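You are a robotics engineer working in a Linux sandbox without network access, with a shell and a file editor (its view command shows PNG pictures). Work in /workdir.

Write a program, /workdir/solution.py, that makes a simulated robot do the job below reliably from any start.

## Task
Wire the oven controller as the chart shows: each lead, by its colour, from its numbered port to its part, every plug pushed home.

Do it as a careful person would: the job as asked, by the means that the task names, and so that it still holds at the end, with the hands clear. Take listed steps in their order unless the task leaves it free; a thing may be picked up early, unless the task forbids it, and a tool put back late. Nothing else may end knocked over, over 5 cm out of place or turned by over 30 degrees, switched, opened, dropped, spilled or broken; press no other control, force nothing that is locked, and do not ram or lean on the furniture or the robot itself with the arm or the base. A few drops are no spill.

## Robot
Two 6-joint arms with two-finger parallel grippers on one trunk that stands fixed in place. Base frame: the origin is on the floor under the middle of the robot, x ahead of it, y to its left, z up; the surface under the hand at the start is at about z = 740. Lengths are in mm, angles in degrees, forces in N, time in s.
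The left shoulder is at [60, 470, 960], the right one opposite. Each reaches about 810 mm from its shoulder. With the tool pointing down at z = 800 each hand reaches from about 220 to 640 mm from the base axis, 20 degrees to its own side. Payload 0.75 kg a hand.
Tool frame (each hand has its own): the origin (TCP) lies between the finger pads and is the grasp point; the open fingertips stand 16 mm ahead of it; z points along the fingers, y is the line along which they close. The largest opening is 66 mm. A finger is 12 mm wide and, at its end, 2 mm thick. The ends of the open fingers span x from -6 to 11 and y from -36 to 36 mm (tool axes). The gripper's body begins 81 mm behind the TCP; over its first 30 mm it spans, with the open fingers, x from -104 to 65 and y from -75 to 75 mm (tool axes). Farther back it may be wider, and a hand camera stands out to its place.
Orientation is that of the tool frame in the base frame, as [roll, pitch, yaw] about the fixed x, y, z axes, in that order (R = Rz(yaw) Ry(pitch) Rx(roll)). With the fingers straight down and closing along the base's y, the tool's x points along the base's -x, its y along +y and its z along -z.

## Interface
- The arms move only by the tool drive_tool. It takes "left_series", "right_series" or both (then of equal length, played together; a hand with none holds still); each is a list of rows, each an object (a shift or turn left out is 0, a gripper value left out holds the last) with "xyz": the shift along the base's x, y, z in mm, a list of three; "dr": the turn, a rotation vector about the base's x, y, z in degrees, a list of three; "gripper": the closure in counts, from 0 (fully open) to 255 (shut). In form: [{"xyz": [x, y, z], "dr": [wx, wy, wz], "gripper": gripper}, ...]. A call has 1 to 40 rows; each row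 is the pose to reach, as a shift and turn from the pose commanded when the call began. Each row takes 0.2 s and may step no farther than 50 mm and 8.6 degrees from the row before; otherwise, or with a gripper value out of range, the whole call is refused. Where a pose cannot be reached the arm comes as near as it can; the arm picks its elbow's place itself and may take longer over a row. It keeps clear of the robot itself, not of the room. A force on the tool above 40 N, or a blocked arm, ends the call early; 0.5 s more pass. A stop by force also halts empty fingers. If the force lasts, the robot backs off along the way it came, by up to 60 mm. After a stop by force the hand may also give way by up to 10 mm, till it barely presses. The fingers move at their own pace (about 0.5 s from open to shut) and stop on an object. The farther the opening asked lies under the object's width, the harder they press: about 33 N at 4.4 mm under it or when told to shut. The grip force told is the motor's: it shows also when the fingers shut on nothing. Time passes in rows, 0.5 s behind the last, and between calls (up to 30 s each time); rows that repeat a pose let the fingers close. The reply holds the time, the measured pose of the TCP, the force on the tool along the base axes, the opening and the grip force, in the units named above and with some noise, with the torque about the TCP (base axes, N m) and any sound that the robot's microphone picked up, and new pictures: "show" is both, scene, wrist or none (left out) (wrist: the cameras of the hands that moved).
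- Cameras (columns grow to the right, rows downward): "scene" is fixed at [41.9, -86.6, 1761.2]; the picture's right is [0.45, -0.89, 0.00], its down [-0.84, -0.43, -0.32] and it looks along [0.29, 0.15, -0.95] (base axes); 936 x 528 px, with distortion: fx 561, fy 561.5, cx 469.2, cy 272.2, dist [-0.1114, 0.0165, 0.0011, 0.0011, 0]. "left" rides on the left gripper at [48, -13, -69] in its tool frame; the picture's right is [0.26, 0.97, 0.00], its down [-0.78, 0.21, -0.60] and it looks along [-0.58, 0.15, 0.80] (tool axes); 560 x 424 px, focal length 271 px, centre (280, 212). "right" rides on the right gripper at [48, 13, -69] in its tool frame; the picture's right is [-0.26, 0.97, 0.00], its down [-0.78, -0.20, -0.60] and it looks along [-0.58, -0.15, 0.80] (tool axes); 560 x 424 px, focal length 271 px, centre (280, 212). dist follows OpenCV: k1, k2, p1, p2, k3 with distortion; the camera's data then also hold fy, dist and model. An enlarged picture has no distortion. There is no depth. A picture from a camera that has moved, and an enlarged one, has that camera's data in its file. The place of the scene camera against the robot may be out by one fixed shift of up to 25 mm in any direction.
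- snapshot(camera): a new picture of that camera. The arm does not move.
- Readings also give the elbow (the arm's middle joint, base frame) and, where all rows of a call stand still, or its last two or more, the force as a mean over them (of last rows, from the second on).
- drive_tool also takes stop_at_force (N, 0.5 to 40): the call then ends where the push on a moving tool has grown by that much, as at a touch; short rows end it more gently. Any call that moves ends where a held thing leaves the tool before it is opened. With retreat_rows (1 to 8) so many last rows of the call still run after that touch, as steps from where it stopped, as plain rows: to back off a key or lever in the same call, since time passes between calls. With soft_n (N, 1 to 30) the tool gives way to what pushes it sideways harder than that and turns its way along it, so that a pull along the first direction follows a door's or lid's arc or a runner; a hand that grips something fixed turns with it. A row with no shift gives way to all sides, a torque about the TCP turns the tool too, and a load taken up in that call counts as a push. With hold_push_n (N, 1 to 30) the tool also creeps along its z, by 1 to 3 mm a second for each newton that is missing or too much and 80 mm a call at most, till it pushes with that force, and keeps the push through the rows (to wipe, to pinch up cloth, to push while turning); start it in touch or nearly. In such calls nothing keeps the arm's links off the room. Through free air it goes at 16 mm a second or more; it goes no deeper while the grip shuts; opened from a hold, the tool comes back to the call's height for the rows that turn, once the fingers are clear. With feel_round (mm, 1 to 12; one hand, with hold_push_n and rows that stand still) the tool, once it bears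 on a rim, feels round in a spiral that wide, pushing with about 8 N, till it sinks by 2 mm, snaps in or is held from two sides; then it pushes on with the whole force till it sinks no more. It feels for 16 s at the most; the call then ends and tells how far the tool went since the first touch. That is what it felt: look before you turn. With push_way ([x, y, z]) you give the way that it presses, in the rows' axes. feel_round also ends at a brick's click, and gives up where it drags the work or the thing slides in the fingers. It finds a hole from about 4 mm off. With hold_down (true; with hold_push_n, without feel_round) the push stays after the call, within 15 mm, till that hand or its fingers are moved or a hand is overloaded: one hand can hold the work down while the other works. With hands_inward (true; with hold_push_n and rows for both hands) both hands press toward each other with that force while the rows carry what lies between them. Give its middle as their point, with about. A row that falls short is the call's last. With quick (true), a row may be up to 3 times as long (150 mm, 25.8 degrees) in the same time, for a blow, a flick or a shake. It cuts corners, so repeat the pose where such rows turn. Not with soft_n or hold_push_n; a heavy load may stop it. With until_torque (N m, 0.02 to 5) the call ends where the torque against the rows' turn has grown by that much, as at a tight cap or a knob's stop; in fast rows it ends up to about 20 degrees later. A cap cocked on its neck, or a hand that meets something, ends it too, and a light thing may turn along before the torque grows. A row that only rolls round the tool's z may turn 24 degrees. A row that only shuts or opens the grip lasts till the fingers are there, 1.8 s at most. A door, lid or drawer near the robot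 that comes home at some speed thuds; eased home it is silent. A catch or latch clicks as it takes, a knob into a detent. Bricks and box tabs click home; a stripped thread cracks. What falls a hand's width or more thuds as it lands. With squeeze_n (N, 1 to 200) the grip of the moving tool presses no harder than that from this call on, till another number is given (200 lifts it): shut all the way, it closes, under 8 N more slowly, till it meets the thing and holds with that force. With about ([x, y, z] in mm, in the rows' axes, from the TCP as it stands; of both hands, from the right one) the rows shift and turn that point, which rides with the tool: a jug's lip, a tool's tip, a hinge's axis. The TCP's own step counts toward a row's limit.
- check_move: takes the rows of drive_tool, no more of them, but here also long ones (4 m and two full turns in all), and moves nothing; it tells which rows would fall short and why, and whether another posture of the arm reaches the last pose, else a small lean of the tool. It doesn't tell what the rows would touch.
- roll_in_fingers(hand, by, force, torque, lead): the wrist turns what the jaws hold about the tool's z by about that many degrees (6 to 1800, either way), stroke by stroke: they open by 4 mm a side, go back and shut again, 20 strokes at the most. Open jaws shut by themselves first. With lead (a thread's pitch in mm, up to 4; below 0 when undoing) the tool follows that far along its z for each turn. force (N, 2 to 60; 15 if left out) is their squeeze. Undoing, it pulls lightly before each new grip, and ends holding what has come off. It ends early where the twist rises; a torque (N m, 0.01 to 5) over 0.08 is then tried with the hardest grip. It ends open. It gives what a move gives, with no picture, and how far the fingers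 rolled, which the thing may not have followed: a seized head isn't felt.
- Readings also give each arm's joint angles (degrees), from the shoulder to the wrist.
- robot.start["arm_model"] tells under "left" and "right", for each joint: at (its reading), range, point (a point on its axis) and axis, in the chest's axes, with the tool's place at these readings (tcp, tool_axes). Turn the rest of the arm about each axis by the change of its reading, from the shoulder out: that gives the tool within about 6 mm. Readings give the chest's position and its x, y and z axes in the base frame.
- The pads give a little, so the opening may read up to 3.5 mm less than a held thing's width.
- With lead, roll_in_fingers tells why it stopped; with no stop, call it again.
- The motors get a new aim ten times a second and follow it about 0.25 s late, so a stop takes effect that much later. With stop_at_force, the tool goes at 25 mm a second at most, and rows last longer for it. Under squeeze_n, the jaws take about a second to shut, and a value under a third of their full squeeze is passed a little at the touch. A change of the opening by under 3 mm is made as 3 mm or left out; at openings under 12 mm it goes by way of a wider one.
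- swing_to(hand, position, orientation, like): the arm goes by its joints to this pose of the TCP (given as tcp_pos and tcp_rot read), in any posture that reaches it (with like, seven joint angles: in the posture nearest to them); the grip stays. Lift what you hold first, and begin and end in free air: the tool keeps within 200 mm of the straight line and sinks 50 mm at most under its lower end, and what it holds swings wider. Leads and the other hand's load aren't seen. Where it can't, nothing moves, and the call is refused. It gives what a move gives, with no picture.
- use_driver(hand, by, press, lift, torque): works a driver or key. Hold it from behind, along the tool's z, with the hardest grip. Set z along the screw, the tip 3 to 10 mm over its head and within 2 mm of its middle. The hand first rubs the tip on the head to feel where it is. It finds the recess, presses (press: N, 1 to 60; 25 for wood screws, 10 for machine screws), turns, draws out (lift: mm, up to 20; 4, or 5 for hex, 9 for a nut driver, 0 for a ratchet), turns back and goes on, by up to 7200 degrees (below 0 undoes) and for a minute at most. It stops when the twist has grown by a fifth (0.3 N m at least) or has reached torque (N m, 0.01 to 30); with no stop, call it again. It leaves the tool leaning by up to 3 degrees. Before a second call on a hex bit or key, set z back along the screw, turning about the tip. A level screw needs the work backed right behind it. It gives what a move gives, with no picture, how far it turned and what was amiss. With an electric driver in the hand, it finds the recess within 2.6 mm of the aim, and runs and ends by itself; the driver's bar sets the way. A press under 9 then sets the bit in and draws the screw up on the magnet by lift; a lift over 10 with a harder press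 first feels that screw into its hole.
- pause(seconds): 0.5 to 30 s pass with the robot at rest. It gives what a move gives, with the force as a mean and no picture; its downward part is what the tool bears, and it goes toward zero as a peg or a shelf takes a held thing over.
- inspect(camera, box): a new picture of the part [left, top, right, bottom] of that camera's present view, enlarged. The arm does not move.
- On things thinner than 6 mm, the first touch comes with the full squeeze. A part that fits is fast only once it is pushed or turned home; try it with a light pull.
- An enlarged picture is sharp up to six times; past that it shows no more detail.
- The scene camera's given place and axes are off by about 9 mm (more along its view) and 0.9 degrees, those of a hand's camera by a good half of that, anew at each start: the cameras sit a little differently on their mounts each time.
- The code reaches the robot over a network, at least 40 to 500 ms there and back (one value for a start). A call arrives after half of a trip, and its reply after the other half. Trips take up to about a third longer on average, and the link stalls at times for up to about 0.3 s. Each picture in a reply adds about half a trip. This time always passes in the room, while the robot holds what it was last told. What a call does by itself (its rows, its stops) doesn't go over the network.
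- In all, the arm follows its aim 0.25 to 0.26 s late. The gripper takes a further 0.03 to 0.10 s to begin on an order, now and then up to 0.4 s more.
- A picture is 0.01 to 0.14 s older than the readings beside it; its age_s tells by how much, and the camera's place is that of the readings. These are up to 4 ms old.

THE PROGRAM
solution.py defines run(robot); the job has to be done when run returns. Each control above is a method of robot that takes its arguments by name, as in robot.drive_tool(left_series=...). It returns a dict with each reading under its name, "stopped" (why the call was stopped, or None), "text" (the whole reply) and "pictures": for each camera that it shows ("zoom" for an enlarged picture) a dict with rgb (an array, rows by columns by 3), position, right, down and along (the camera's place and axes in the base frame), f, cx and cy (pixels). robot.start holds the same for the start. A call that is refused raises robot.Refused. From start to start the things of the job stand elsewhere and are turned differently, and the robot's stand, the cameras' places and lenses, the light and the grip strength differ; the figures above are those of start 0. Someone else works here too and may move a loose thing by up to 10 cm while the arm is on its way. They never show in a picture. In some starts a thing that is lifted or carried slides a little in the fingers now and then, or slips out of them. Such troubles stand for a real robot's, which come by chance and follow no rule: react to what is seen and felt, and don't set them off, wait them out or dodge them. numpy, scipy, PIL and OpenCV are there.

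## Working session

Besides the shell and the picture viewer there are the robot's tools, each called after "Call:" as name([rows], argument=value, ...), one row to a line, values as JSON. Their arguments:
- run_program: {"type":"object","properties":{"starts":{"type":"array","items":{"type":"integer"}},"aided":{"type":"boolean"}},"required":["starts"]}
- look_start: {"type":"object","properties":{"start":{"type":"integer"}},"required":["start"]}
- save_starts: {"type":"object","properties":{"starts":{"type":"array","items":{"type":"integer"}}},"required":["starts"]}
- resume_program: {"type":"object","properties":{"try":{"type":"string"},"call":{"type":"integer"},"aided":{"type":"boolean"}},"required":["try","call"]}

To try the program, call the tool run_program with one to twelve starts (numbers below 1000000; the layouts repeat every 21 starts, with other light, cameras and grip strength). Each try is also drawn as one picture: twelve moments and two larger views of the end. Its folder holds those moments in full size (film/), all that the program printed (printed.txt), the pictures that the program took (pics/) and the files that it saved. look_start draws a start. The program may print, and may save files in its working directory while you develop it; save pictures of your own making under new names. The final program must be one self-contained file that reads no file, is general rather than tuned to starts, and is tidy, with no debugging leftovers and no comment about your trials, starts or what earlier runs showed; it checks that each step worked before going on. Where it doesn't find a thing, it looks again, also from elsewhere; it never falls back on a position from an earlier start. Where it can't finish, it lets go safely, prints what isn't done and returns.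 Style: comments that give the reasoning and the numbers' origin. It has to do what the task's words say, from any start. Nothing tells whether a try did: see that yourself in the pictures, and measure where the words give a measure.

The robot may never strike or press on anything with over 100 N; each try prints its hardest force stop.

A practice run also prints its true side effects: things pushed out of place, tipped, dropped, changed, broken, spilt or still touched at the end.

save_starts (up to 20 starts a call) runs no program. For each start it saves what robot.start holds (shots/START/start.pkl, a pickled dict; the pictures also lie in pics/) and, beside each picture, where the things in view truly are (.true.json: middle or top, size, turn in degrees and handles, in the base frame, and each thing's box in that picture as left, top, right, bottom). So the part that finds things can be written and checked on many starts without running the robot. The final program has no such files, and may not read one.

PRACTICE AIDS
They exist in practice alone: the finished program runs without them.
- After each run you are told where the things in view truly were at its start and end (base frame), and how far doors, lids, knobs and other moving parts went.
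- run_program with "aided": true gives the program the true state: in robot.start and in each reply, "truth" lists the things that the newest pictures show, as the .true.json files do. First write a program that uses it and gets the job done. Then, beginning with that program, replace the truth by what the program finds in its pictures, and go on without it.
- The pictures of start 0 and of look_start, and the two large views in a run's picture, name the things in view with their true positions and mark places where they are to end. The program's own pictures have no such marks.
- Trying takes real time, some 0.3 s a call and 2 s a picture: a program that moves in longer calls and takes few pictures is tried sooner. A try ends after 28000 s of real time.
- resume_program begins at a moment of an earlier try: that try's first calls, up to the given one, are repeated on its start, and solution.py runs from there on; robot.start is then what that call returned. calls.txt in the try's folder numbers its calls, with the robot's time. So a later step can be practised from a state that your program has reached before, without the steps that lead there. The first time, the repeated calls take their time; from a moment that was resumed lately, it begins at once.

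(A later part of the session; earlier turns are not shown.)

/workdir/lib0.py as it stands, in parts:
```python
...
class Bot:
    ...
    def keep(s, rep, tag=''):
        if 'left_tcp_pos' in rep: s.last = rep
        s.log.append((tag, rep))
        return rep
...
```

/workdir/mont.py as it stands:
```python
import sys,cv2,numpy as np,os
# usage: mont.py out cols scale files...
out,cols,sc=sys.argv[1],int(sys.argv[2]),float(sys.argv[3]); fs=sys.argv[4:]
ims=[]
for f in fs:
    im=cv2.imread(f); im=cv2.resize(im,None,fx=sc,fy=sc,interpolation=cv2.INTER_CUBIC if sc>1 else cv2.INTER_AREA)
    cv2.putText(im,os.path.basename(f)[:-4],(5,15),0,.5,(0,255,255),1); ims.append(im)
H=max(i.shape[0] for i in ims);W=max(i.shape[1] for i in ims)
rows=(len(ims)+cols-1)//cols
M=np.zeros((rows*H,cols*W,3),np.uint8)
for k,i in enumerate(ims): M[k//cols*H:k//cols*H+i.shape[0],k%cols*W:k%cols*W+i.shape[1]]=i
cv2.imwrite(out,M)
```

View /workdir/tmp/a.png

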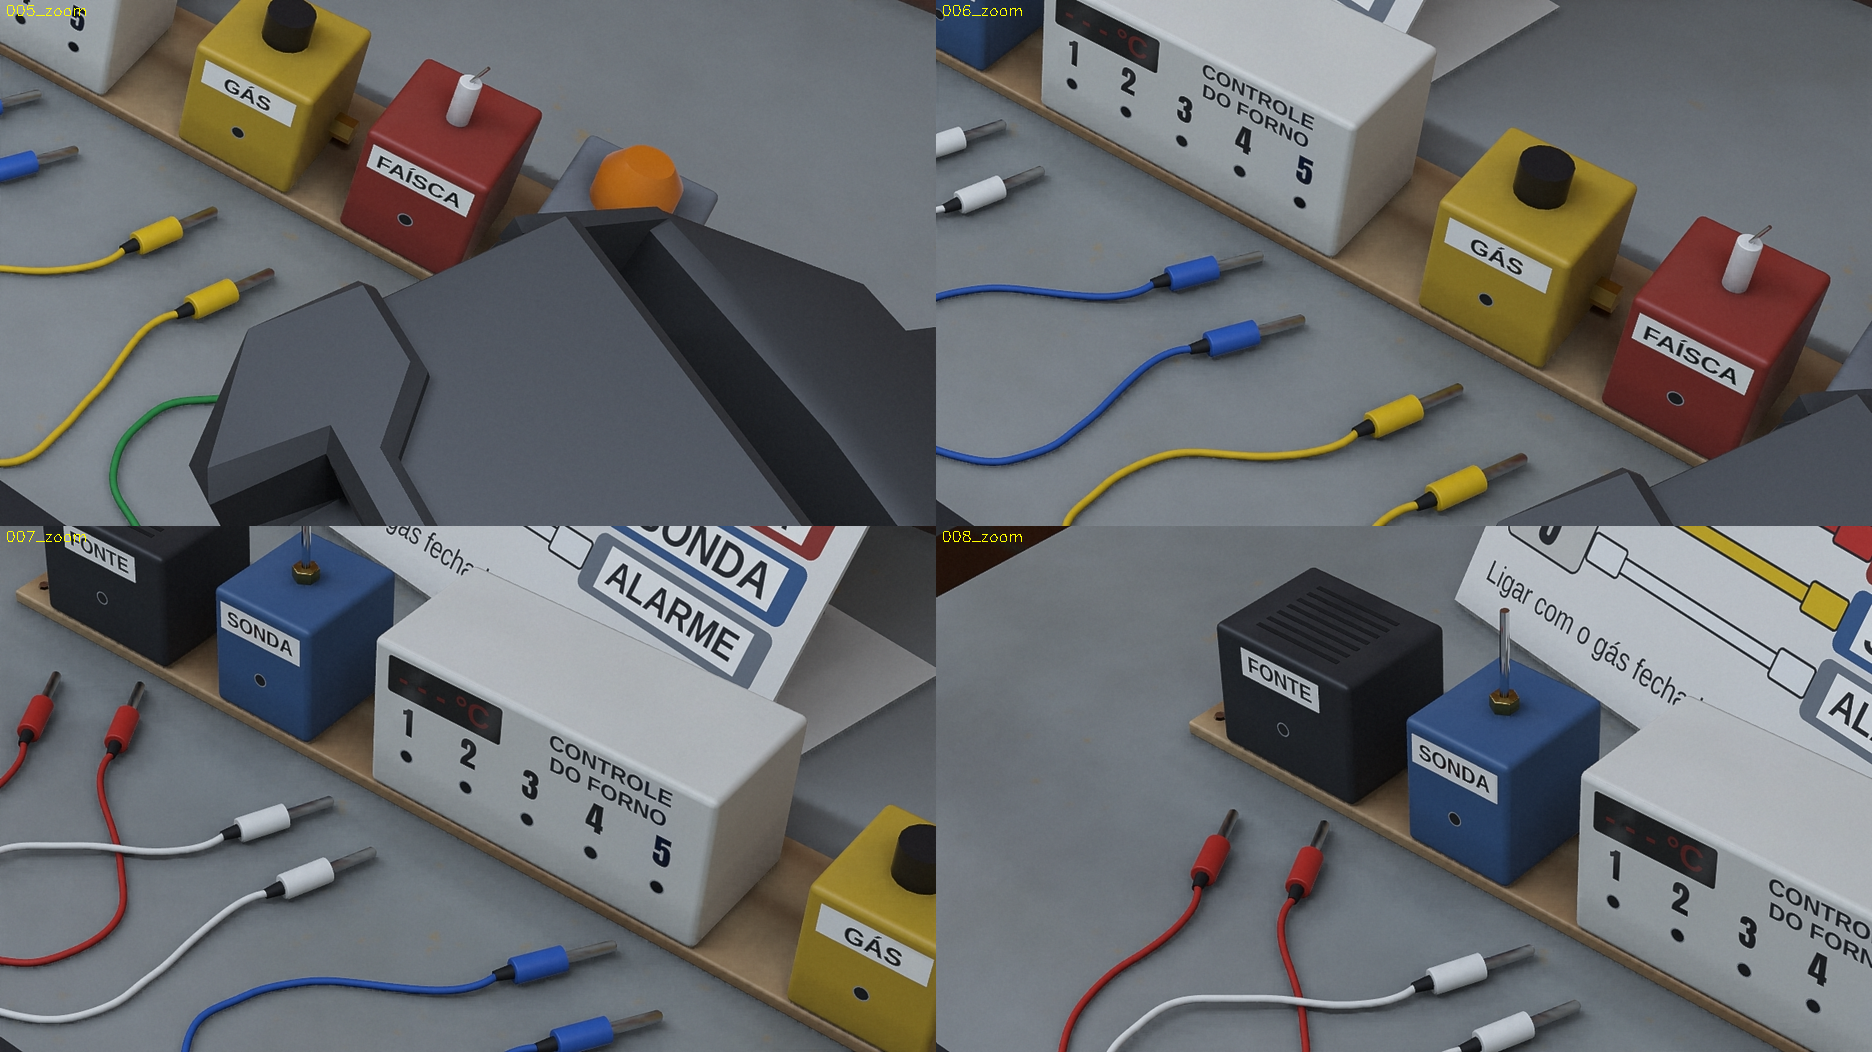

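```bash
cd /workdir
cat > tmp/e2.py <<'EOF'
import json,numpy as np
def cam(n,st=11):
    j=json.load(open(f'runs/004_start{st}/pics/{n:03d}_zoom.json')); return j
def ray(j,u,v): return np.array(j['position']),np.array(j['along'])+(u-j['cx'])/j['f']*np.array(j['right'])+(v-j['cy'])/j['f']*np.array(j['down'])
def onz(j,u,v,z):
    o,d=ray(j,u,v); return o+d*(z-o[2])/d[2]
c5,c6,c7,c8=[cam(n) for n in (5,6,7,8)]
print(c6)
# plugs: tip, body front, body back, cone end
for nm,pts in dict(y1=[(1461,388),(1420,405),(1373,425),(1355,432)],b2=[(1303,320),(1258,332),(1209,345),(1190,350)]).items():
    P=np.array([onz(c6,u-936,v,747) for u,v in pts]); print(nm,P.round(1),np.linalg.norm(np.diff(P,axis=0),axis=1))
a=onz(c8,1189-936,735-526,740); b=onz(c6,1690-936,478,740)
print(a,b)
ey=(a-b)/np.linalg.norm(a-b); ex=np.array([ey[1],-ey[0],0])
def B(P): return np.array([(P-a)@ex,(P-a)@ey,P[2]-740]).round(1)
def onx(j,u,v,x):
    o,d=ray(j,u,v); return B(o+d*(x-(o-a)@ex)/(d@ex))
print('plate top corner',onx(c8,1189-936,722-526,0))
for z in (6,8,10): print(z,'foot',B(onz(c7,693,945-526,740+z)),B(onz(c7,375,778-526,740+z)),B(onz(c7,310,740-526,740+z)),B(onz(c7,165,665-526,740+z)),B(onz(c6,1538-936,367,740+z)))
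X=8
for nm,j,u,v in [('F',c7,102,72),('S',c7,260,154),('1',c7,406,231),('2',c7,466,261),('3',c7,527,293),('4',c7,590,327),('5',c7,656,361),('G',c7,861,468),('Fa',c6,739,398),
  ('ctl TL',c7,377,110),('ctl TR',c7,718,283),('disp TL',c7,390,128),('disp BR',c7,500,219),('labS TL',c8,1413-936,731-526),('labS BR',c8,1496-936,803-526),('labF TL',c8,1241-936,648-526),('labF BR',c8,1319-936,713-526),
  ('labG TL',c6,1450-936,218),('labG BR',c6,1546-936,293),('labFa TL',c6,1642-936,313),('labFa BR',c6,1745-936,394),('S TL',c8,1407-936,717-526),('S TR',c8,1510-936,770-526),('F TL',c8,1217-936,626-526),('F TR',c8,1348-936,690-526),('G TL',c6,1438-936,205),('G TR',c6,1563-936,268),('Fa TL',c6,1634-936,300),('Fa TR',c6,1762-936,368)]:
    print(nm,onx(j,u,v,X))
print('back',B(onz(c7,807,719-526,740+95)),B(onz(c8,1600-936,707-526,740+80)),B(onz(c8,1443-936,628-526,740+80)))
print('tops',onx(c8,1504-936,609-526,38),onx(c6,1546-936,158,38),onx(c6,1770-936,226,38),onx(c5,643,160,38))
EOF
python3 tmp/e2.py
```

```text
{'position': [-207.5, -416.7, 1508.8], 'right': [0.6584, -0.7527, 0.0], 'down': [-0.49, -0.4286, -0.7591], 'along': [0.5714, 0.4998, -0.651], 'f': 1913.5, 'cx': 4.1, 'cy': 96.0, 'age_s': 0.092}
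y1 [[ 463.9 -188.7  747. ]
 [ 439.9 -178.6  747. ]
 [ 412.6 -167.3  747. ]
 [ 402.6 -162.9  747. ]] [26.0862876  29.54871883 10.91077877]
b2 [[ 450.4 -100.7  747. ]
 [ 427.2  -87.4  747. ]
 [ 402.3  -73.   747. ]
 [ 392.8  -67.5  747. ]] [26.75335927 28.72504939 11.02030111]
[486.52814114 392.40203425 740.        ] [ 493.3461499  -302.46002688  740.        ]
plate top corner [ 0.  -1.   9.6]
6 foot [  12.3 -478.6    6. ] [   9.1 -275.6    6. ] [  11.  -227.3    6. ] [   8.5 -118.     6. ] [  11.8 -604.2    6. ]
8 foot [  10.4 -479.5    8. ] [   7.2 -277.     8. ] [   9.1 -228.8    8. ] [   6.7 -119.8    8. ] [   9.9 -604.7    8. ]
10 foot [   8.5 -480.3   10. ] [   5.3 -278.4   10. ] [   7.2 -230.3   10. ] [   4.8 -121.6   10. ] [   8.  -605.2   10. ]
F [  8.  -68.6  31.8]
S [   8.  -192.5   33.2]
1 [   8.  -296.6   33.5]
2 [   8.  -336.7   34.7]
3 [   8.  -376.1   35. ]
4 [   8.  -415.5   34.5]
5 [   8.  -455.1   35.2]
G [   8.  -569.5   36.1]
Fa [   8.  -673.5   37.5]
ctl TL [   8.  -273.4  103.9]
ctl TR [   8.  -480.2  102.2]
disp TL [   8.  -282.4   96.5]
disp BR [   8.  -355.3   74. ]
labS TL [   8.  -164.4   76.1]
labS BR [   8.  -220.4   57.5]
labF TL [  8.  -39.9  72.7]
labF BR [  8.  -97.1  56.1]
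labG TL [   8.  -540.5   77.5]
labG BR [   8.  -598.3   61.2]
labFa TL [   8.  -645.4   79.4]
labFa BR [   8.  -702.3   62.5]
S TL [   8.  -160.5   83.1]
S TR [   8.  -229.1   82.7]
F TL [  8.  -22.1  79.3]
F TR [   8.  -119.2   81.1]
G TL [   8.  -532.6   81.9]
G TR [   8.  -602.8   82.3]
Fa TL [   8.  -639.9   84.8]
Fa TR [   8.  -704.8   83. ]
back [ 104.4 -474.8   95. ] [  83.  -227.7   80. ] [  85.8 -117.6   80. ]
tops [  38.  -199.1  150.1] [  38.  -570.5  116.5] [  38.  -680.2  138.7] [  38.  -764.7  126.7]
```

```bash
cd /workdir; python3 mont.py tmp/a.png 4 .8 runs/004_start0/pics/{010_right,016_right,028_right,036_left}.png runs/004_start11/pics/{010_right,022_right,042_left,043_zoom}.png runs/004_start16/pics/{013_right,022_right,033_left,051_left}.png
```

```text
(no output)
```

View /workdir/tmp/a.png

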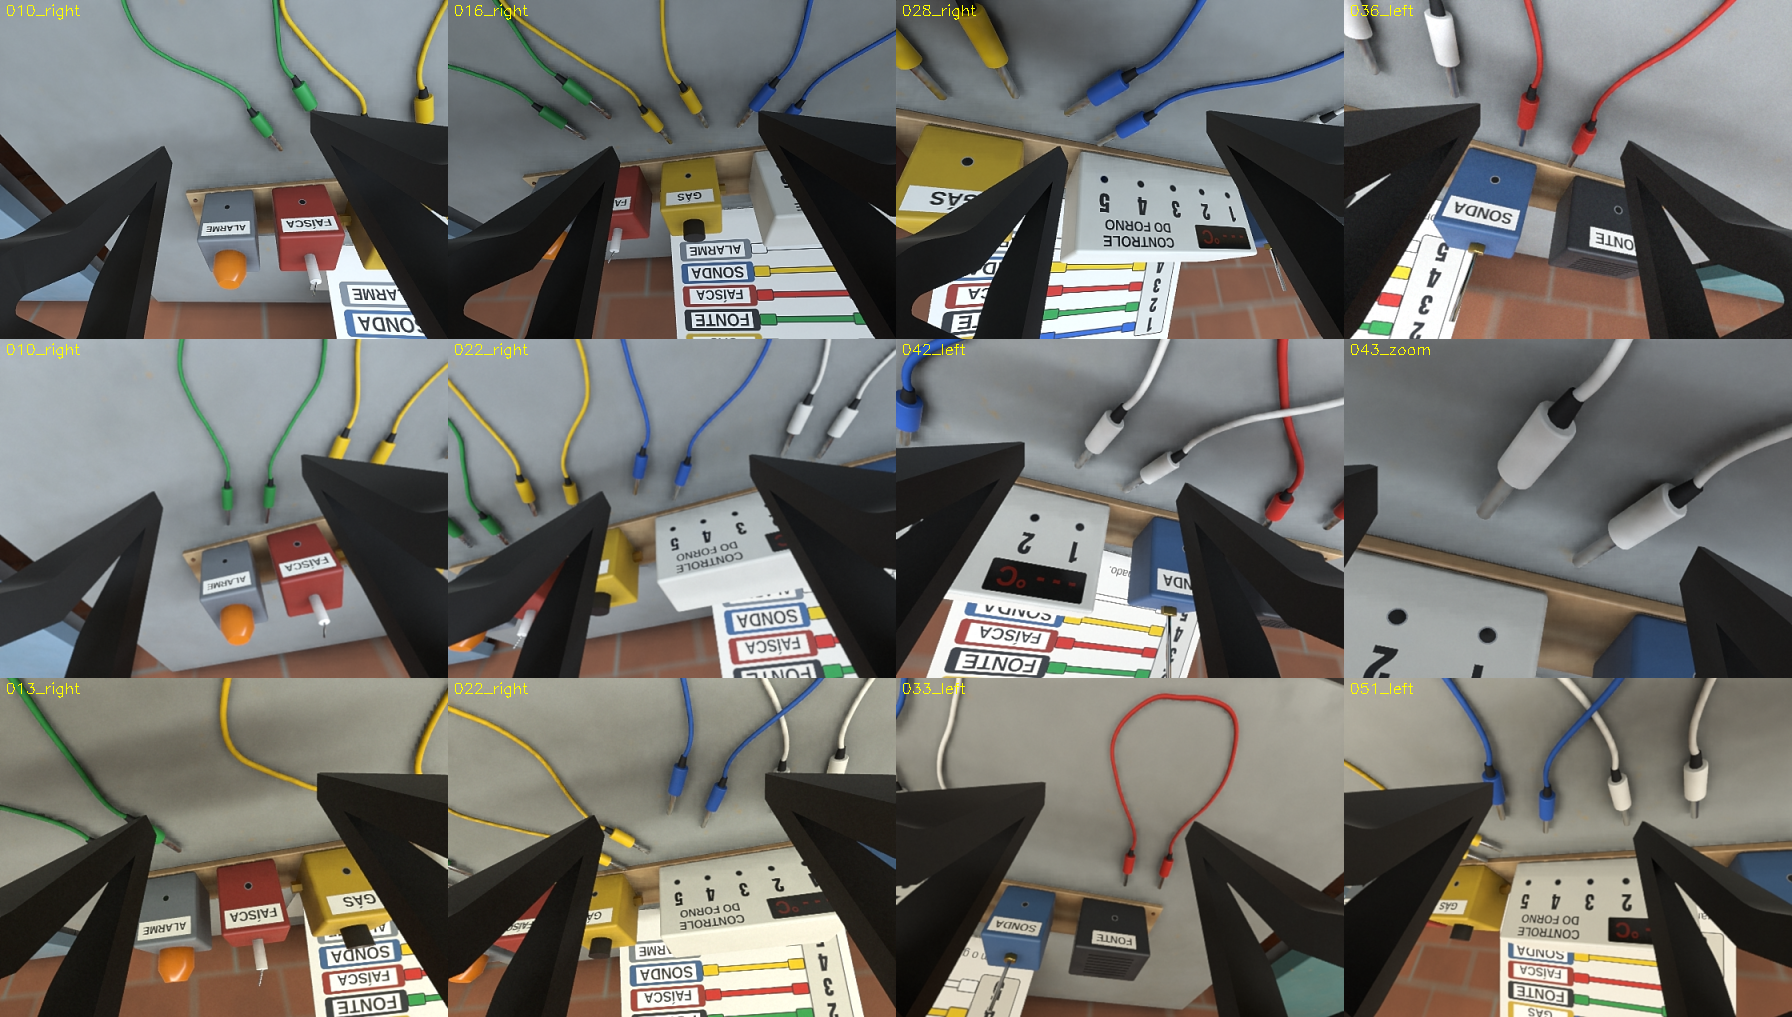

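```bash
mkdir -p /workdir/dev; cd /workdir/dev; cat > core0.py <<'EOF'
import numpy as np, cv2, pickle
from scipy.spatial.transform import Rotation as Rot
def rotv(w): return Rot.from_rotvec(w,degrees=True).as_matrix()
def unit(v): return v/np.linalg.norm(v,axis=-1,keepdims=True)
class View:
    def __init__(s,pic):
        s.rgb=pic['rgb'].astype(np.float32)
        U,_,Vt=np.linalg.svd(np.column_stack([pic['right'],pic['down'],pic['along']])); s.R=U@Vt
        s.p=np.array(pic['position'],float); s.f=float(pic['f']); s.c=np.array([pic['cx'],pic['cy']],float)
        s.h,s.w=s.rgb.shape[:2]
    def px(s,C): return s.c+s.f*C[...,:2]/np.maximum(C[...,2:],1.)
    def inside(s,uv,m=2): return (uv[...,0]>m)&(uv[...,1]>m)&(uv[...,0]<s.w-1-m)&(uv[...,1]<s.h-1-m)
def sample(img,uv):
    sh=uv.shape[:-1]; uv=uv.reshape(-1,sh[-1],2).astype(np.float32)
    o=cv2.remap(img,uv[...,0],uv[...,1],cv2.INTER_LINEAR,borderMode=cv2.BORDER_REPLICATE)
    return o.reshape(sh+img.shape[2:])
def find_edges(img,uv,n,step,reach):
    t=np.arange(-reach-1,reach+1.01,.5)
    tang=n[:,::-1]*[1,-1]
    prof=sum(sample(img,uv[:,None]+t[None,:,None]*n[:,None]+k*tang[:,None]) for k in (-1,0,1))/3
    g=prof[:,2:]-prof[:,:-2]; t=t[1:-1]
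    known=np.abs(step).sum(1)>0
    s=np.where(known[:,None],(g*step[:,None]).sum(2),np.linalg.norm(g,axis=2))
    peak=(s[:,1:-1]>=s[:,:-2])&(s[:,1:-1]>s[:,2:])
    k=np.argmax(np.where(peak,s[:,1:-1],0)*np.exp(-.5*(t[1:-1]/(.8*reach+.5))**2),1)+1
    i=np.arange(len(uv)); a,b,c=s[i,k-1],s[i,k],s[i,k+1]
    off=t[k]+.25*(a-c)/np.minimum(a-2*b+c,-1e-6)
    return off,np.where(peak[i,k-1],b,0)
def fit(img,outline,x0,sig,reaches,ok=None,noise=.5,least=4):
    x=np.array(x0,float); x0=x.copy(); sig=np.array(sig,float)
    for reach in reaches:
        uv,n,step,use=outline(x)
        if ok is not None: use=use&ok(uv)
        if use.sum()<4: return x,np.diag(sig**2),0,0
        uv,n,step=uv[use],n[use],step[use]
        off,s=find_edges(img,uv,n,step,reach)
        w0=np.clip(s/least-1,0,1)
        J=np.stack([((outline(x+.02*e)[0][use]-uv)*n).sum(1)/.02 for e in np.eye(len(x))],1)
        d=np.zeros(len(x))
        for c in np.geomspace(reach,max(.25*reach,2*noise),6):
            r=off-J@d; w=w0/(1+(r/c)**2)**2/max(noise,.15*reach)**2
            H=J.T@(w[:,None]*J)+np.diag(sig**-2.)
            d=np.linalg.solve(H,J.T@(w*off)-(x-x0)/sig**2)
        x=x+d
    good=(np.abs(off-J@d)<2*noise)&(w0>.5)
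    return x,np.linalg.inv(H),int(good.sum()),int(use.sum())
def tone(rgb):
    l=np.log(rgb+12.)
    t=np.stack([l.mean(-1),l[...,0]-l[...,1],l[...,1]-l[...,2]],-1)
    return t
def toned(rgb):
    t=tone(rgb); f=t[::4,::4].reshape(-1,3)
    g=f[(np.hypot(f[:,1],f[:,2])<.22)&(f[:,0]>4.3)]
    return t-np.median(g,0).astype(np.float32)
EOF
cat > board0.py <<'EOF'
from core0 import *
P0=dict(zh=34,pitch=40,rh=3.3,px0=-8,pz=8,py0=376,py1=-470,r=4,
 yF=308,yS=184,yG=-194,yR=-298,yA=-402,wF=100,wS=70,wG=70,wR=70,wA=70,wC=210,
 hF=82,hS=82,hG=82,hR=82,hA=82,hC=103,dF=80,dS=70,dG=70,dR=70,dA=70,dC=80,
 lw=57,lz0=59,lz1=77,lwF=57,lz0F=57,lz1F=75,dy0=21,dy1=94,dz0=74,dz1=96.5,xF=0,xS=0,xG=0,xR=0,xA=0)
COL=dict(F=(40,42,46),S=(45,80,130),C=(150,150,150),G=(140,115,25),R=(120,35,35),A=(85,92,105))
def boxes(P): return {k:(np.array([P.get('x'+k,0),P.get('y'+k,0)-P['w'+k]/2,P['pz']]),np.array([P.get('x'+k,0)+P['d'+k],P.get('y'+k,0)+P['w'+k]/2,P['h'+k]])) for k in 'FSCGRA'}
def seg(a,b,n): return np.linspace(a,b,n+2)[1:-1].astype(float)
def contours(P,eye):
    """points, outward 3D normals, colour step, validity"""
    X=[];N=[];T=[];S=[];V=[]
    def add(p,t,n,s=(0,0,0),v=True):
        m=len(p); X.append(p);T.append(np.broadcast_to(t,(m,3)));N.append(np.broadcast_to(n,(m,3)));S.append(np.broadcast_to(np.array(s,float),(m,3)));V.append(np.broadcast_to(v,(m,)))
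    W=np.ones(3)/3**.5
    a=np.linspace(0,2*np.pi,12,endpoint=False); nn=np.stack([0*a,np.cos(a),np.sin(a)],1); tt=np.stack([0*a,-np.sin(a),np.cos(a)],1)
    for x,y in [(0,P['pitch']*k) for k in range(-2,3)]+[(P['x'+k],P['y'+k]) for k in 'FSGRA']:
        add(np.array([x,y,P['zh']])+P['rh']*nn,tt,nn,W)
    def rect(x,y0,y1,z0,z1,s):
        add(seg([x,y0,z0],[x,y1,z0],12),[0,1,0],[0,0,-1],s); add(seg([x,y0,z1],[x,y1,z1],12),[0,1,0],[0,0,1],s)
        add(seg([x,y0,z0],[x,y0,z1],6),[0,0,1],[0,-1,0],s); add(seg([x,y1,z0],[x,y1,z1],6),[0,0,1],[0,1,0],s)
    for k in 'FSGRA':
        e='F' if k=='F' else ''
        rect(P['x'+k],P['y'+k]-P['lw'+e]/2,P['y'+k]+P['lw'+e]/2,P['lz0'+e],P['lz1'+e],-W)
    rect(0,P['dy0'],P['dy1'],P['dz0'],P['dz1'],W)
    add(seg([P['px0'],P['py0'],0],[P['px0'],P['py1'],0],100),[0,1,0],[-1,0,-1],unit(np.array([0,.4,1.])))
    for y,s in ((P['py0'],1),(P['py1'],-1)):
        z=0 if (eye[1]-y)*s>0 else P['pz']
        add(seg([0,y,z],[60,y,z],8),[1,0,0],[0,s,0],unit(np.array([0,.4,1.])))
    r=P['r']
    for k,(lo,hi) in boxes(P).items():
        lo=lo+r; hi=hi-r; b=(lo,hi)
        for ax in range(3):
            i,j=[q for q in range(3) if q!=ax]
            for si in (0,1):
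                for sj in (0,1):
                    p0=lo.copy();p0[i]=b[si][i];p0[j]=b[sj][j];p1=p0.copy();p1[ax]=hi[ax]
                    p=seg(p0,p1,20 if k=='C' and ax==1 else 8); t=np.eye(3)[ax]
                    out=np.zeros(3);out[i]=2*si-1;out[j]=2*sj-1
                    n=unit(np.cross(t,p0-eye)); n*=np.sign(n@out)
                    add(p+r*n,t,n,v=(n[i]*out[i]>0)&(n[j]*out[j]>0))
    return [np.concatenate(q) for q in (X,T,N,S,V)]
def unhidden(P,X,eye):
    d=eye-X; vis=np.ones(len(X),bool)
    for lo,hi in boxes(P).values():
        a=(lo+1.5-X)/d; b=(hi-1.5-X)/d
        t0=np.minimum(a,b).max(1); t1=np.maximum(a,b).min(1)
        vis&=~((t1>t0)&(t1>0))
    return vis
def surface(P):
    X=[];C=[];N=[]
    def patch(o,a,b,n,col,st=9):
        o,a,b=map(np.array,(o,a,b))
        for i in seg(0,1,max(1,int(np.linalg.norm(a)/st))):
            for j in seg(0,1,max(1,int(np.linalg.norm(b)/st))): X.append(o+i*a+j*b);C.append(col);N.append(n)
    for k,(lo,hi) in boxes(P).items():
        w=hi[1]-lo[1]
        patch(lo,[0,w,0],[0,0,45 if k!='C' else 20],[-1,0,0],COL[k])
        patch([0,lo[1],hi[2]],[0,w,0],[hi[0],0,0],[0,0,1],tuple(1.25*np.array(COL[k])),14)
        if k!='C': patch([0,P['y'+k]-28,58],[0,56,0],[0,0,18],[-1,0,0],(130,130,130),6)
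    patch([0,21,74],[0,73,0],[0,0,22],[-1,0,0],(40,35,35),7)
    patch([-8,P['py1'],6],[0,P['py0']-P['py1'],0],[6,0,0],[0,0,1],(125,98,70))
    patch([-30,P['py1'],0],[0,P['py0']-P['py1'],0],[10,0,0],[0,0,1],(115,115,115))
    bx=list(boxes(P).values())
    for (lo,_),(_,hi) in zip(bx,bx[1:]): patch([0,hi[1],8],[0,lo[1]-hi[1],0],[30,0,0],[0,0,1],(110,85,60),7)
    return np.array(X,float),tone(np.array(C,float))-tone(np.array([115.,115,115])),np.array(N,float)
def cam_of(R0,p0,x): return rotv(x[:3])@R0,p0+x[3:]
def outline_for(v,P,R0,p0):
    def outline(x):
        R,p=cam_of(R0,p0,x)
        X,T,N,S,V=contours(P,p)
        C=(X-p)@R; uv=v.px(C); t=unit(v.px(C+.1*T@R)-uv+1e-9); n=t[:,::-1]*[1,-1]
        n=n*np.sign(((v.px(C+.1*N@R)-uv)*n).sum(1))[:,None]
        return uv,n,S,V&(C[:,2]>20)&v.inside(uv)&unhidden(P,X,p)
    return outline
def coarse(v,P,R0,p0,sig,mask=None,seed=0):
    rng=np.random.default_rng(seed)
    X,C,N=surface(P); vis=(((p0-X)*N).sum(1)>0)&unhidden(P,X,p0); X,C=X[vis],C[vis]
    t=toned(v.rgb); t=np.dstack([t,np.ones(t.shape[:2],np.float32) if mask is None else mask.astype(np.float32)])
    sig=np.array(sig,float); best=np.zeros((1,6))
    for sc,n in ((1,1500),(.4,600),(.2,400),(.1,300),(.05,300)):
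        x=np.vstack([best,best[rng.integers(len(best),size=n)]+rng.normal(size=(n,6))*sig*sc])
        R=rotv(x[:,:3])@R0; uv=v.px((X[None]-(p0+x[:,3:])[:,None])@R)
        s=sample(t,uv); w=v.inside(uv)*s[...,3]
        d=(((s[...,:3]-C)*[.5,1,1])**2).sum(2)
        score=(w*(np.exp(-d/.25**2/2)-.4)).sum(1)-((x/sig)**2).sum(1)*.5
        o=np.argsort(-score); best=x[o[:max(2,int(20*sc))]]
    return best[0],score[o[0]]
def draw(v,uv,use,sc=1,name=None):
    im=cv2.resize(np.clip(v.rgb[:,:,::-1],0,255).astype(np.uint8),None,fx=sc,fy=sc)
    for q in uv[use]: cv2.circle(im,tuple(np.round(((q+.5)*sc-.5)*8).astype(int)),8,(255,0,255),-1,cv2.LINE_AA,3)
    if name: cv2.imwrite(name,im)
    return im
def finger_mask(hand,v):
    m=np.ones((424,560),np.uint8)
    polys=[[(205,165),(228,200),(185,424),(0,424),(0,280),(120,225)],[(378,110),(560,125),(560,424),(530,424),(378,170)]]
    for p in polys:
        p=np.array(p)
        if hand=='left': p[:,0]=560-p[:,0]
        cv2.fillPoly(m,[p.astype(np.int32)],0)
    k=v.f/271
    return cv2.warpAffine(m,np.array([[k,0,v.c[0]-280*k],[0,k,v.c[1]-212*k]]),(v.w,v.h),flags=cv2.INTER_NEAREST)
def load_views(st,run='004'):
    log=pickle.load(open(f'../runs/{run}_start{st}/log.pkl','rb')); out=[]; last=None
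    for tag,rep in log:
        if 'left_tcp_pos' in rep: last=rep
        for c,p in rep.get('pictures',{}).items():
            cam=tag if c=='zoom' else c
            if c=='scene': continue
            v=View(p); v.cam=cam; v.rep=last; v.st=st; v.zoom=c=='zoom'; out.append(v)
    return out,log
EOF
cat > t1.py <<'EOF'
from board0 import *
import time
B={0:(525,-15,-2),11:(498,16,.5),16:(560,120,0)}
allv=[]
for st in B:
    vs,log=load_views(st)
    bx,by,yaw=B[st]
    Rb=rotv([0,0,yaw]); pb=np.array([bx,by,740.])
    ims=[]
    # board from the scene zooms
    sv=[v for v in vs if v.cam=='scene']
    v=sv[1]
    x,sc=coarse(v,P0,Rb.T@v.R,Rb.T@(v.p-pb),[.1,.1,.3,20,25,2])
    R,p=cam_of(Rb.T@v.R,Rb.T@(v.p-pb),x)
    for v in sv:
        o=outline_for(v,P0,R,p)
        x,cov,g,n=fit(v.rgb,o,np.zeros(6),[1,1,1,15,15,15],[14,10,8,6,4,3],noise=1)
        v.Rb,v.pb=cam_of(R,p,x)
        Rw=v.R@v.Rb.T; print(st,'scene',g,n,(v.p-Rw@v.pb).round(1),Rot.from_matrix(Rw).as_rotvec(degrees=True).round(2))
        v.q=g/n; v.mask=None
        if v is sv[1]: Rb,pb=Rw,v.p-Rw@v.pb
        uv,_,_,use=o(x); ims.append(cv2.resize(draw(v,uv,use),(560,424)))
    for v in vs:
        if v.cam=='scene': continue
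        m=v.mask=finger_mask(v.cam,v)
        R0,p0=Rb.T@v.R,Rb.T@(v.p-pb)
        if not v.zoom:
            x,sc=coarse(v,P0,R0,p0,[3,3,3,10,10,10],m)
            R,p=cam_of(R0,p0,x)
        o=outline_for(v,P0,R,p)
        x,cov,g,n=fit(v.rgb,o,np.zeros(6),[2,2,2,8,8,8],[8,6,4,3,2],ok=lambda uv:sample(m,uv)>0,noise=.7)
        v.Rb,v.pb=R,p=cam_of(R,p,x); v.q=g/max(n,1)
        if not v.zoom:
            print(st,v.cam,int(sc),g,n,Rot.from_matrix(R@R0.T).as_rotvec(degrees=True).round(1),(p-p0).round(1))
            uv,_,_,use=o(x); ims.append(draw(v,uv,use))
    ims=ims[:20]
    cv2.imwrite(f'../tmp/f{st}.png',cv2.resize(np.vstack([np.hstack(ims[k:k+4]) for k in range(0,16,4)]),None,fx=.8,fy=.8))
    allv+=vs
for v in allv: v.rgb=v.rgb.astype(np.uint8); v.rep={k:q for k,q in v.rep.items() if k!='pictures'}
pickle.dump(allv,open('../tmp/views.pkl','wb'))
EOF
time python3 t1.py
```

```text
0 scene 230 366 [500.8  22.2 730.9] [-0.26  0.57  0.15]
0 scene 252 459 [509.3  22.1 729.1] [ 0.24 -5.08  0.37]
0 scene 221 459 [514.8  23.  719.7] [-0.33 -4.14 -0.58]
0 scene 191 371 [506.6  18.6 741.4] [-2.41 -3.66 -0.94]
0 right 87 196 255 [-3.4 -3.9  2.4] [  7.8  -4.5 -22.5]
0 left 95 199 240 [-0.6  1.   1.1] [  1.6   1.1 -17. ]
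0 right 68 164 232 [-6.9 -5.9  2.1] [-12.9  14.6 -26.6]
0 right 45 86 171 [-4.5 -3.6  4.5] [-12.1   3.  -10.2]
0 right 67 149 182 [-4.2 -3.5  3.8] [ 12.6   2.4 -25.1]
0 right 69 90 191 [-4.5 -2.3  3.5] [  3.   14.7 -11.6]
0 right 140 163 217 [-3.2 -4.8  3.6] [  3.1  -1.5 -21.7]
0 right 89 92 153 [-2.6 -7.   4.9] [ -1.1   2.8 -27.4]
0 right 124 211 234 [-2.5 -7.6  5.6] [  3.9  -3.7 -34.4]
0 left 99 174 213 [-2.2 -3.3  3.1] [ -7.5   3.1 -28.3]
0 left 87 122 156 [-0.7 -1.2  3.2] [  2.1   5.6 -19. ]
0 left 109 177 213 [-0.7  0.4  3.1] [  2.7   2.9 -18.3]
0 left 82 132 151 [-0.5 -2.7  4. ] [  1.6   3.9 -26.9]
0 left 99 115 141 [-1.7  2.6  1.2] [10.1 10.4 -9.3]
0 left 88 63 134 [-1.   2.5  2.4] [ 4.1 21.3 -5.4]
0 left 103 125 157 [-0.7 -1.5  3.5] [  4.3   5.  -21.8]
11 scene 164 385 [497.4  15.5 744.1] [-0.62 -2.67  0.36]
11 scene 270 442 [497.9  15.6 741.2] [-0.89 -0.48  0.02]
11 scene 285 473 [507.2  21.3 733. ] [ 0.18 -1.61  1.05]
11 scene 233 359 [509.6  23.5 729.6] [ 0.36 -1.26  1.14]
11 right 79 113 196 [ 2.3  5.2 -0.6] [16.  -1.6 14.1]
11 left 132 204 270 [-1.8  2.3 -0.7] [12.8  8.8 -5.1]
11 right 78 157 237 [ 2.8 -0.3 -0.1] [-14.3 -13.5   9.7]
11 right 73 109 193 [ 2.7 -6.7  0.1] [-27.9 -13.  -17.2]
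11 right 76 132 190 [ 2.5  5.3 -0.4] [10.4 -6.3 14.4]
11 right 49 101 157 [ 0.6  1.3 -2.3] [-5.5  2.1  0.1]
11 right 93 115 145 [-0.1  5.9 -3. ] [ 9.5 11.5 15.4]
11 right 74 46 111 [ 0.9  6.  -2.1] [-2.8 12.9 16.9]
11 right 115 96 187 [ 2.7 -7.   0.1] [-16.3 -12.9 -28.7]
11 left 96 170 214 [-2.5  0.1  0.8] [  4.9   5.  -13.7]
11 left 82 117 146 [-2.6 -3.3  0.3] [  1.8   6.8 -22.4]
11 left 107 164 204 [-1.5  3.7  0.8] [13.6  3.6  2.3]
11 left 80 110 156 [-1.6 -3.7  0.2] [ -6.5   6.  -20.9]
11 left 103 126 152 [-3.1  5.  -1.6] [15.8 15.   9.5]
11 left 88 96 119 [-0.9 -2.   1.2] [  1.1   0.7 -15. ]
11 left 101 127 155 [-1.2  1.3  1. ] [ 8.1  1.3 -2.7]
16 scene 254 420 [539.7  99.9 752.1] [-0.81 -1.29 -0.11]
16 scene 334 503 [545.1  93.3 748.1] [-1.71 -1.02 -1.3 ]
16 scene 279 456 [544.8  93.6 748.4] [-1.76 -0.94 -1.31]
16 scene 167 360 [550.4  85.5 744.1] [ 0.59 -0.83  1.45]
16 right 116 220 272 [-1.9  1.8  1.4] [23.8  1.9  6.2]
16 left 121 162 232 [-2.2  3.2 -2.3] [19.4 -7.8  8.5]
16 right 92 185 272 [-4.4 -3.5 -3.5] [-11.2  20.8  -4.1]
16 right 69 147 199 [-3.6 -5.  -4.5] [ -2.   13.4 -10.8]
16 right 90 158 208 [-1.6  0.6  1.9] [  9.8 -11.8   6.1]
16 right 55 113 172 [-3.  -2.7  1.8] [  2.7 -14.8  -5.7]
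16 right 107 151 166 [-2.8  0.1  0.3] [ 8.7 -5.5  0.9]
16 right 83 117 146 [-2.9 -0.5  0.1] [  8.3 -10.5  -0.5]
16 right 113 197 240 [-1.4 -2.7  3.5] [ 10.  -17.7  -5.7]
16 left 104 191 226 [-2.4 -0.3 -2. ] [  4.9 -10.8  -6.7]
16 left 108 176 200 [-1.8 -1.1 -1.6] [  6.3 -16.4  -8.7]
16 left 122 216 250 [-1.2  1.1 -2.1] [  8.  -10.8   5. ]
16 left 98 156 184 [-0.5 -7.7 -1.6] [ -6.  -16.5 -30.3]
16 left 115 165 188 [-2.8  1.9 -3.9] [ 5.4  1.5 13.1]
16 left 95 142 153 [-1.3 -0.9 -2.4] [  0.  -12.2   1.1]
16 left 116 158 221 [-1.7 -0.6 -2.4] [  5.4 -13.5  -2.2]
real	0m36.702s
user	0m35.442s
sys	0m2.219s
```

View /workdir/tmp/f11.png

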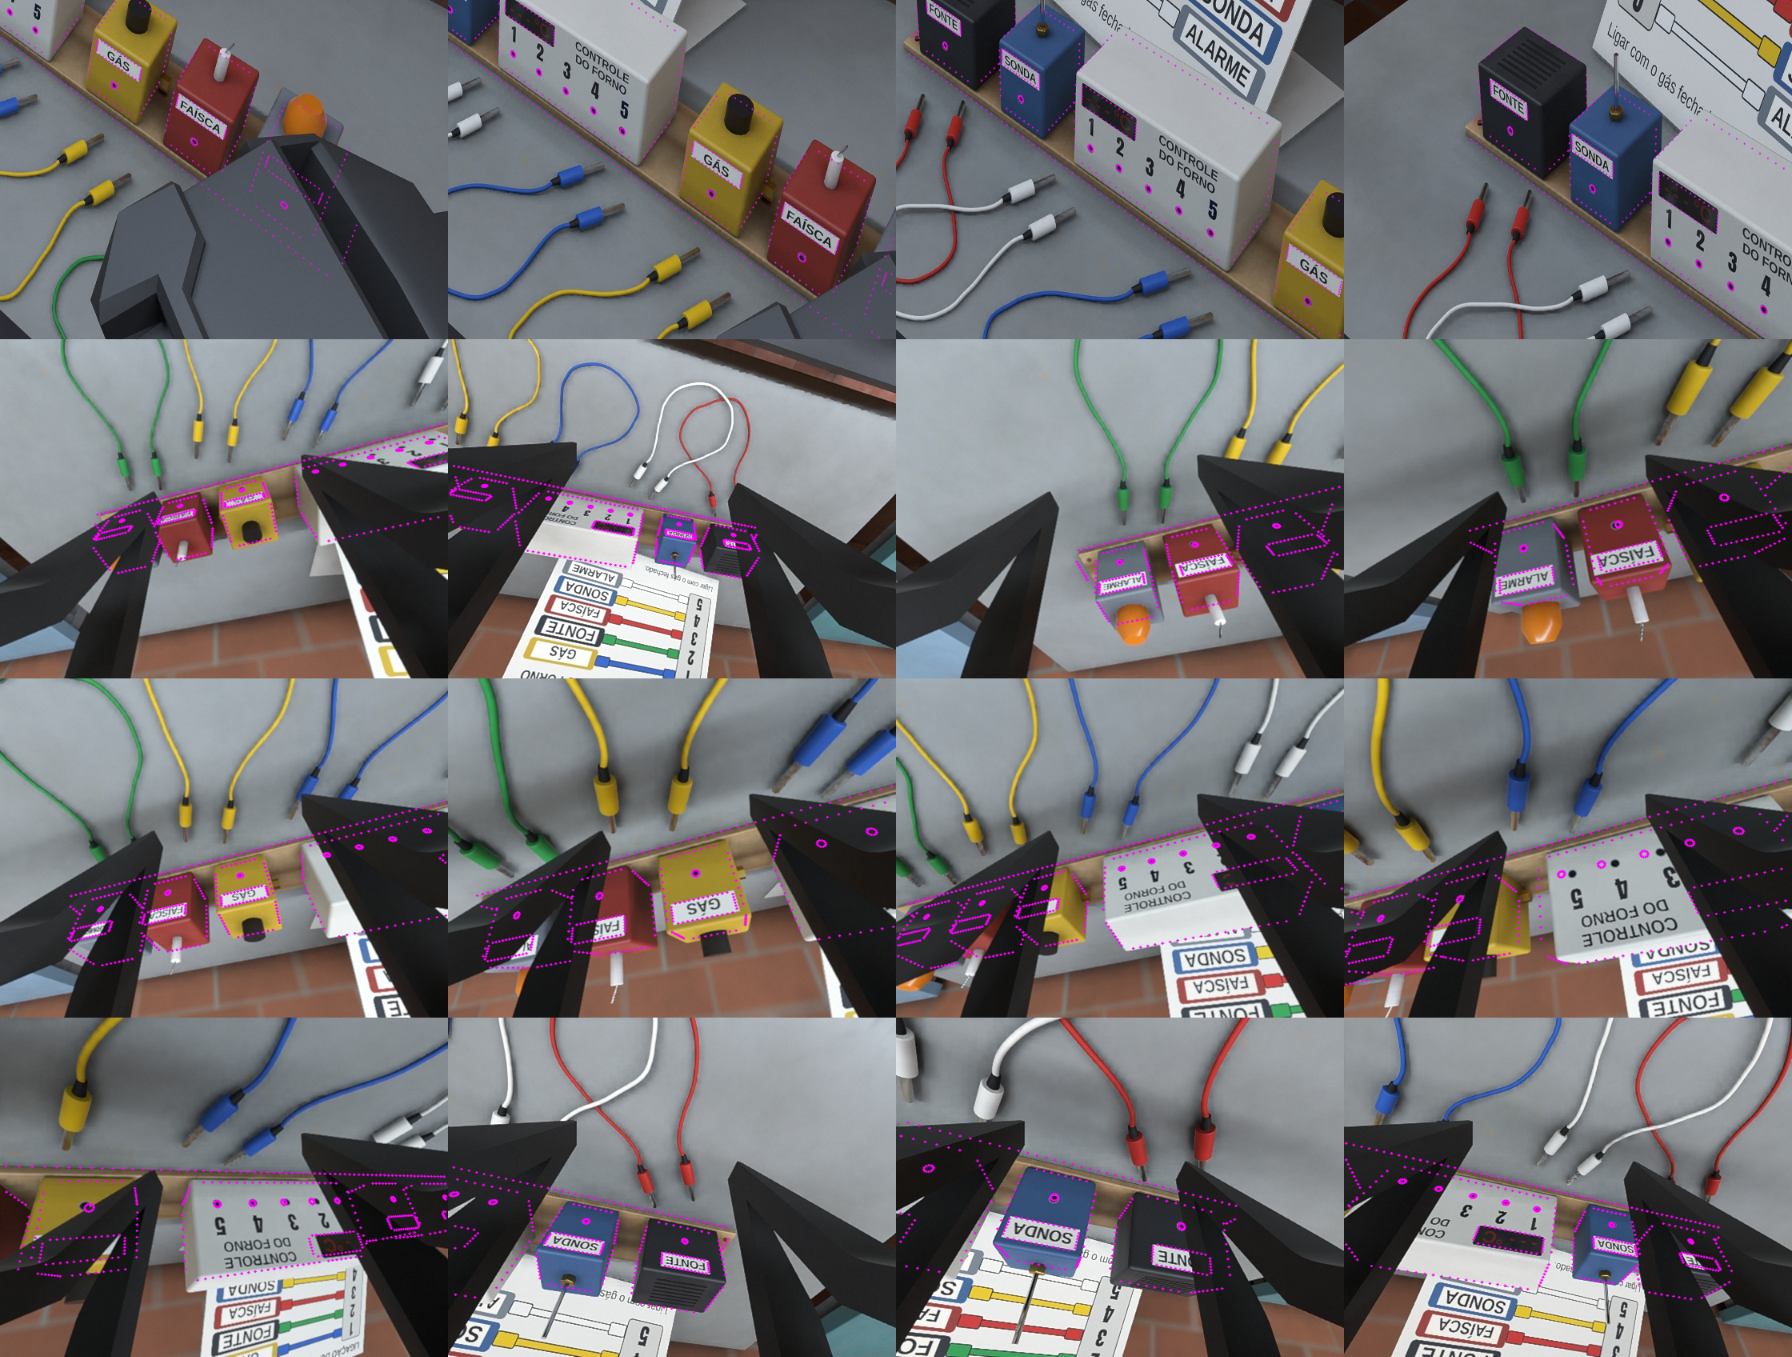

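```bash
cd /workdir/dev; python3 - <<'EOF'
import re
s=open('board0.py').read()
s=s.replace("e='F' if k=='F' else ''","e=k").replace("lw=57,lz0=59,lz1=77,lwF=57,lz0F=57,lz1F=75,","lwF=57,lz0F=57,lz1F=75,lwS=57,lz0S=59,lz1S=77,lwG=57,lz0G=59,lz1G=77,lwR=57,lz0R=59,lz1R=77,lwA=57,lz0A=59,lz1A=77,")
open('board0.py','w').write(s)
EOF
cat > t2.py <<'EOF'
from board0 import *
vs=pickle.load(open('../tmp/views.pkl','rb'))
P=dict(P0); keys=[k for k in P if k not in ('pitch',) and not (k[0]=='x')]
for v in vs: v.rgb=v.rgb.astype(np.float32)
for it,reach in enumerate([6,5,4,4,3,3,2,2]):
    H=np.eye(len(keys))*.05; g=np.zeros(len(keys)); tot=0; st=[]
    for v in vs:
        k=2 if v.zoom else 1
        ok=(lambda uv:sample(v.mask,uv)>0) if v.mask is not None else None
        o=outline_for(v,P,v.Rb,v.pb)
        x,cov,good,n=fit(v.rgb,o,np.zeros(6),[3,3,3,20,20,20],[8*k,5*k,3*k,2*k] if it in(2,4) else [reach*k*.75,reach*k*.5],ok=ok,noise=.5*k**.5)
        v.Rb,v.pb=cam_of(v.Rb,v.pb,x); v.q=good/max(n,1)
        if v.q<.45: continue
        o=outline_for(v,P,v.Rb,v.pb); uv,n,S,use=o(np.zeros(6))
        if ok: use&=ok(uv)
        uv,n,S=uv[use],n[use],S[use]
        off,s=find_edges(v.rgb,uv,n,S,reach*k); w=np.clip(s/4-1,0,1)/(1+(off/(reach*k*.4))**2)**2
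        A=np.stack([((o(.02*e)[0][use]-uv)*n).sum(1)/.02 for e in np.eye(6)],1)
        Bm=np.stack([((v.px((contours({**P,q:P[q]+.05},v.pb)[0][use]-v.pb)@v.Rb)-uv)*n).sum(1)/.05 for q in keys],1)
        AA=np.linalg.inv(A.T@(w[:,None]*A)+1e-4*np.eye(6)); AB=A.T@(w[:,None]*Bm)
        H+=Bm.T@(w[:,None]*Bm)-AB.T@AA@AB; g+=Bm.T@(w*off)-AB.T@AA@(A.T@(w*off)); tot+=1; st.append(np.median(abs(off)))
    i=keys.index('zh')
    d=np.linalg.solve(H,g)
    for q,e in zip(keys,d): P[q]+=e
    print(it,tot,len(vs),np.mean(st).round(2),np.mean([v.q for v in vs]).round(2))
sd=np.sqrt(np.diag(np.linalg.inv(H)))*.5
print(' '.join(f'{q}={P[q]:.1f}({e:.1f})' for q,e in zip(keys,sd)))
for v in vs: v.rgb=v.rgb.astype(np.uint8)
pickle.dump((vs,P),open('../tmp/views2.pkl','wb'))
EOF
time python3 t2.py
```

```text
0 72 84 0.84 0.63
1 78 84 0.49 0.74
2 80 84 0.36 0.82
3 82 84 0.35 0.87
4 81 84 0.21 0.89
5 82 84 0.19 0.91
6 82 84 0.17 0.92
7 82 84 0.17 0.92
zh=39.2(0.0) rh=3.6(0.0) px0=0.5(0.0) pz=7.2(0.0) py0=382.1(0.2) py1=-461.2(0.2) r=4.7(0.1) yF=310.1(0.1) yS=185.1(0.1) yG=-195.0(0.1) yR=-300.0(0.1) yA=-398.5(0.1) wF=99.6(0.1) wS=69.8(0.1) wG=74.9(0.1) wR=69.8(0.1) wA=63.2(0.1) wC=210.0(0.1) hF=88.6(0.1) hS=88.6(0.1) hG=88.5(0.1) hR=88.5(0.1) hA=88.3(0.1) hC=108.6(0.1) dF=80.5(0.1) dS=80.5(0.1) dG=80.4(0.1) dR=80.4(0.1) dA=72.1(0.1) dC=90.3(0.1) lwF=58.4(0.1) lz0F=63.1(0.1) lz1F=81.4(0.1) lwS=58.3(0.1) lz0S=63.1(0.1) lz1S=81.4(0.1) lwG=58.1(0.1) lz0G=63.1(0.1) lz1G=81.3(0.1) lwR=58.3(0.1) lz0R=63.0(0.1) lz1R=81.3(0.1) lwA=50.8(0.1) lz0A=63.0(0.1) lz1A=81.3(0.1) dy0=20.8(0.0) dy1=94.3(0.1) dz0=78.5(0.1) dz1=102.3(0.1)
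real	4m27.508s
user	4m31.665s
sys	0m0.357s
```

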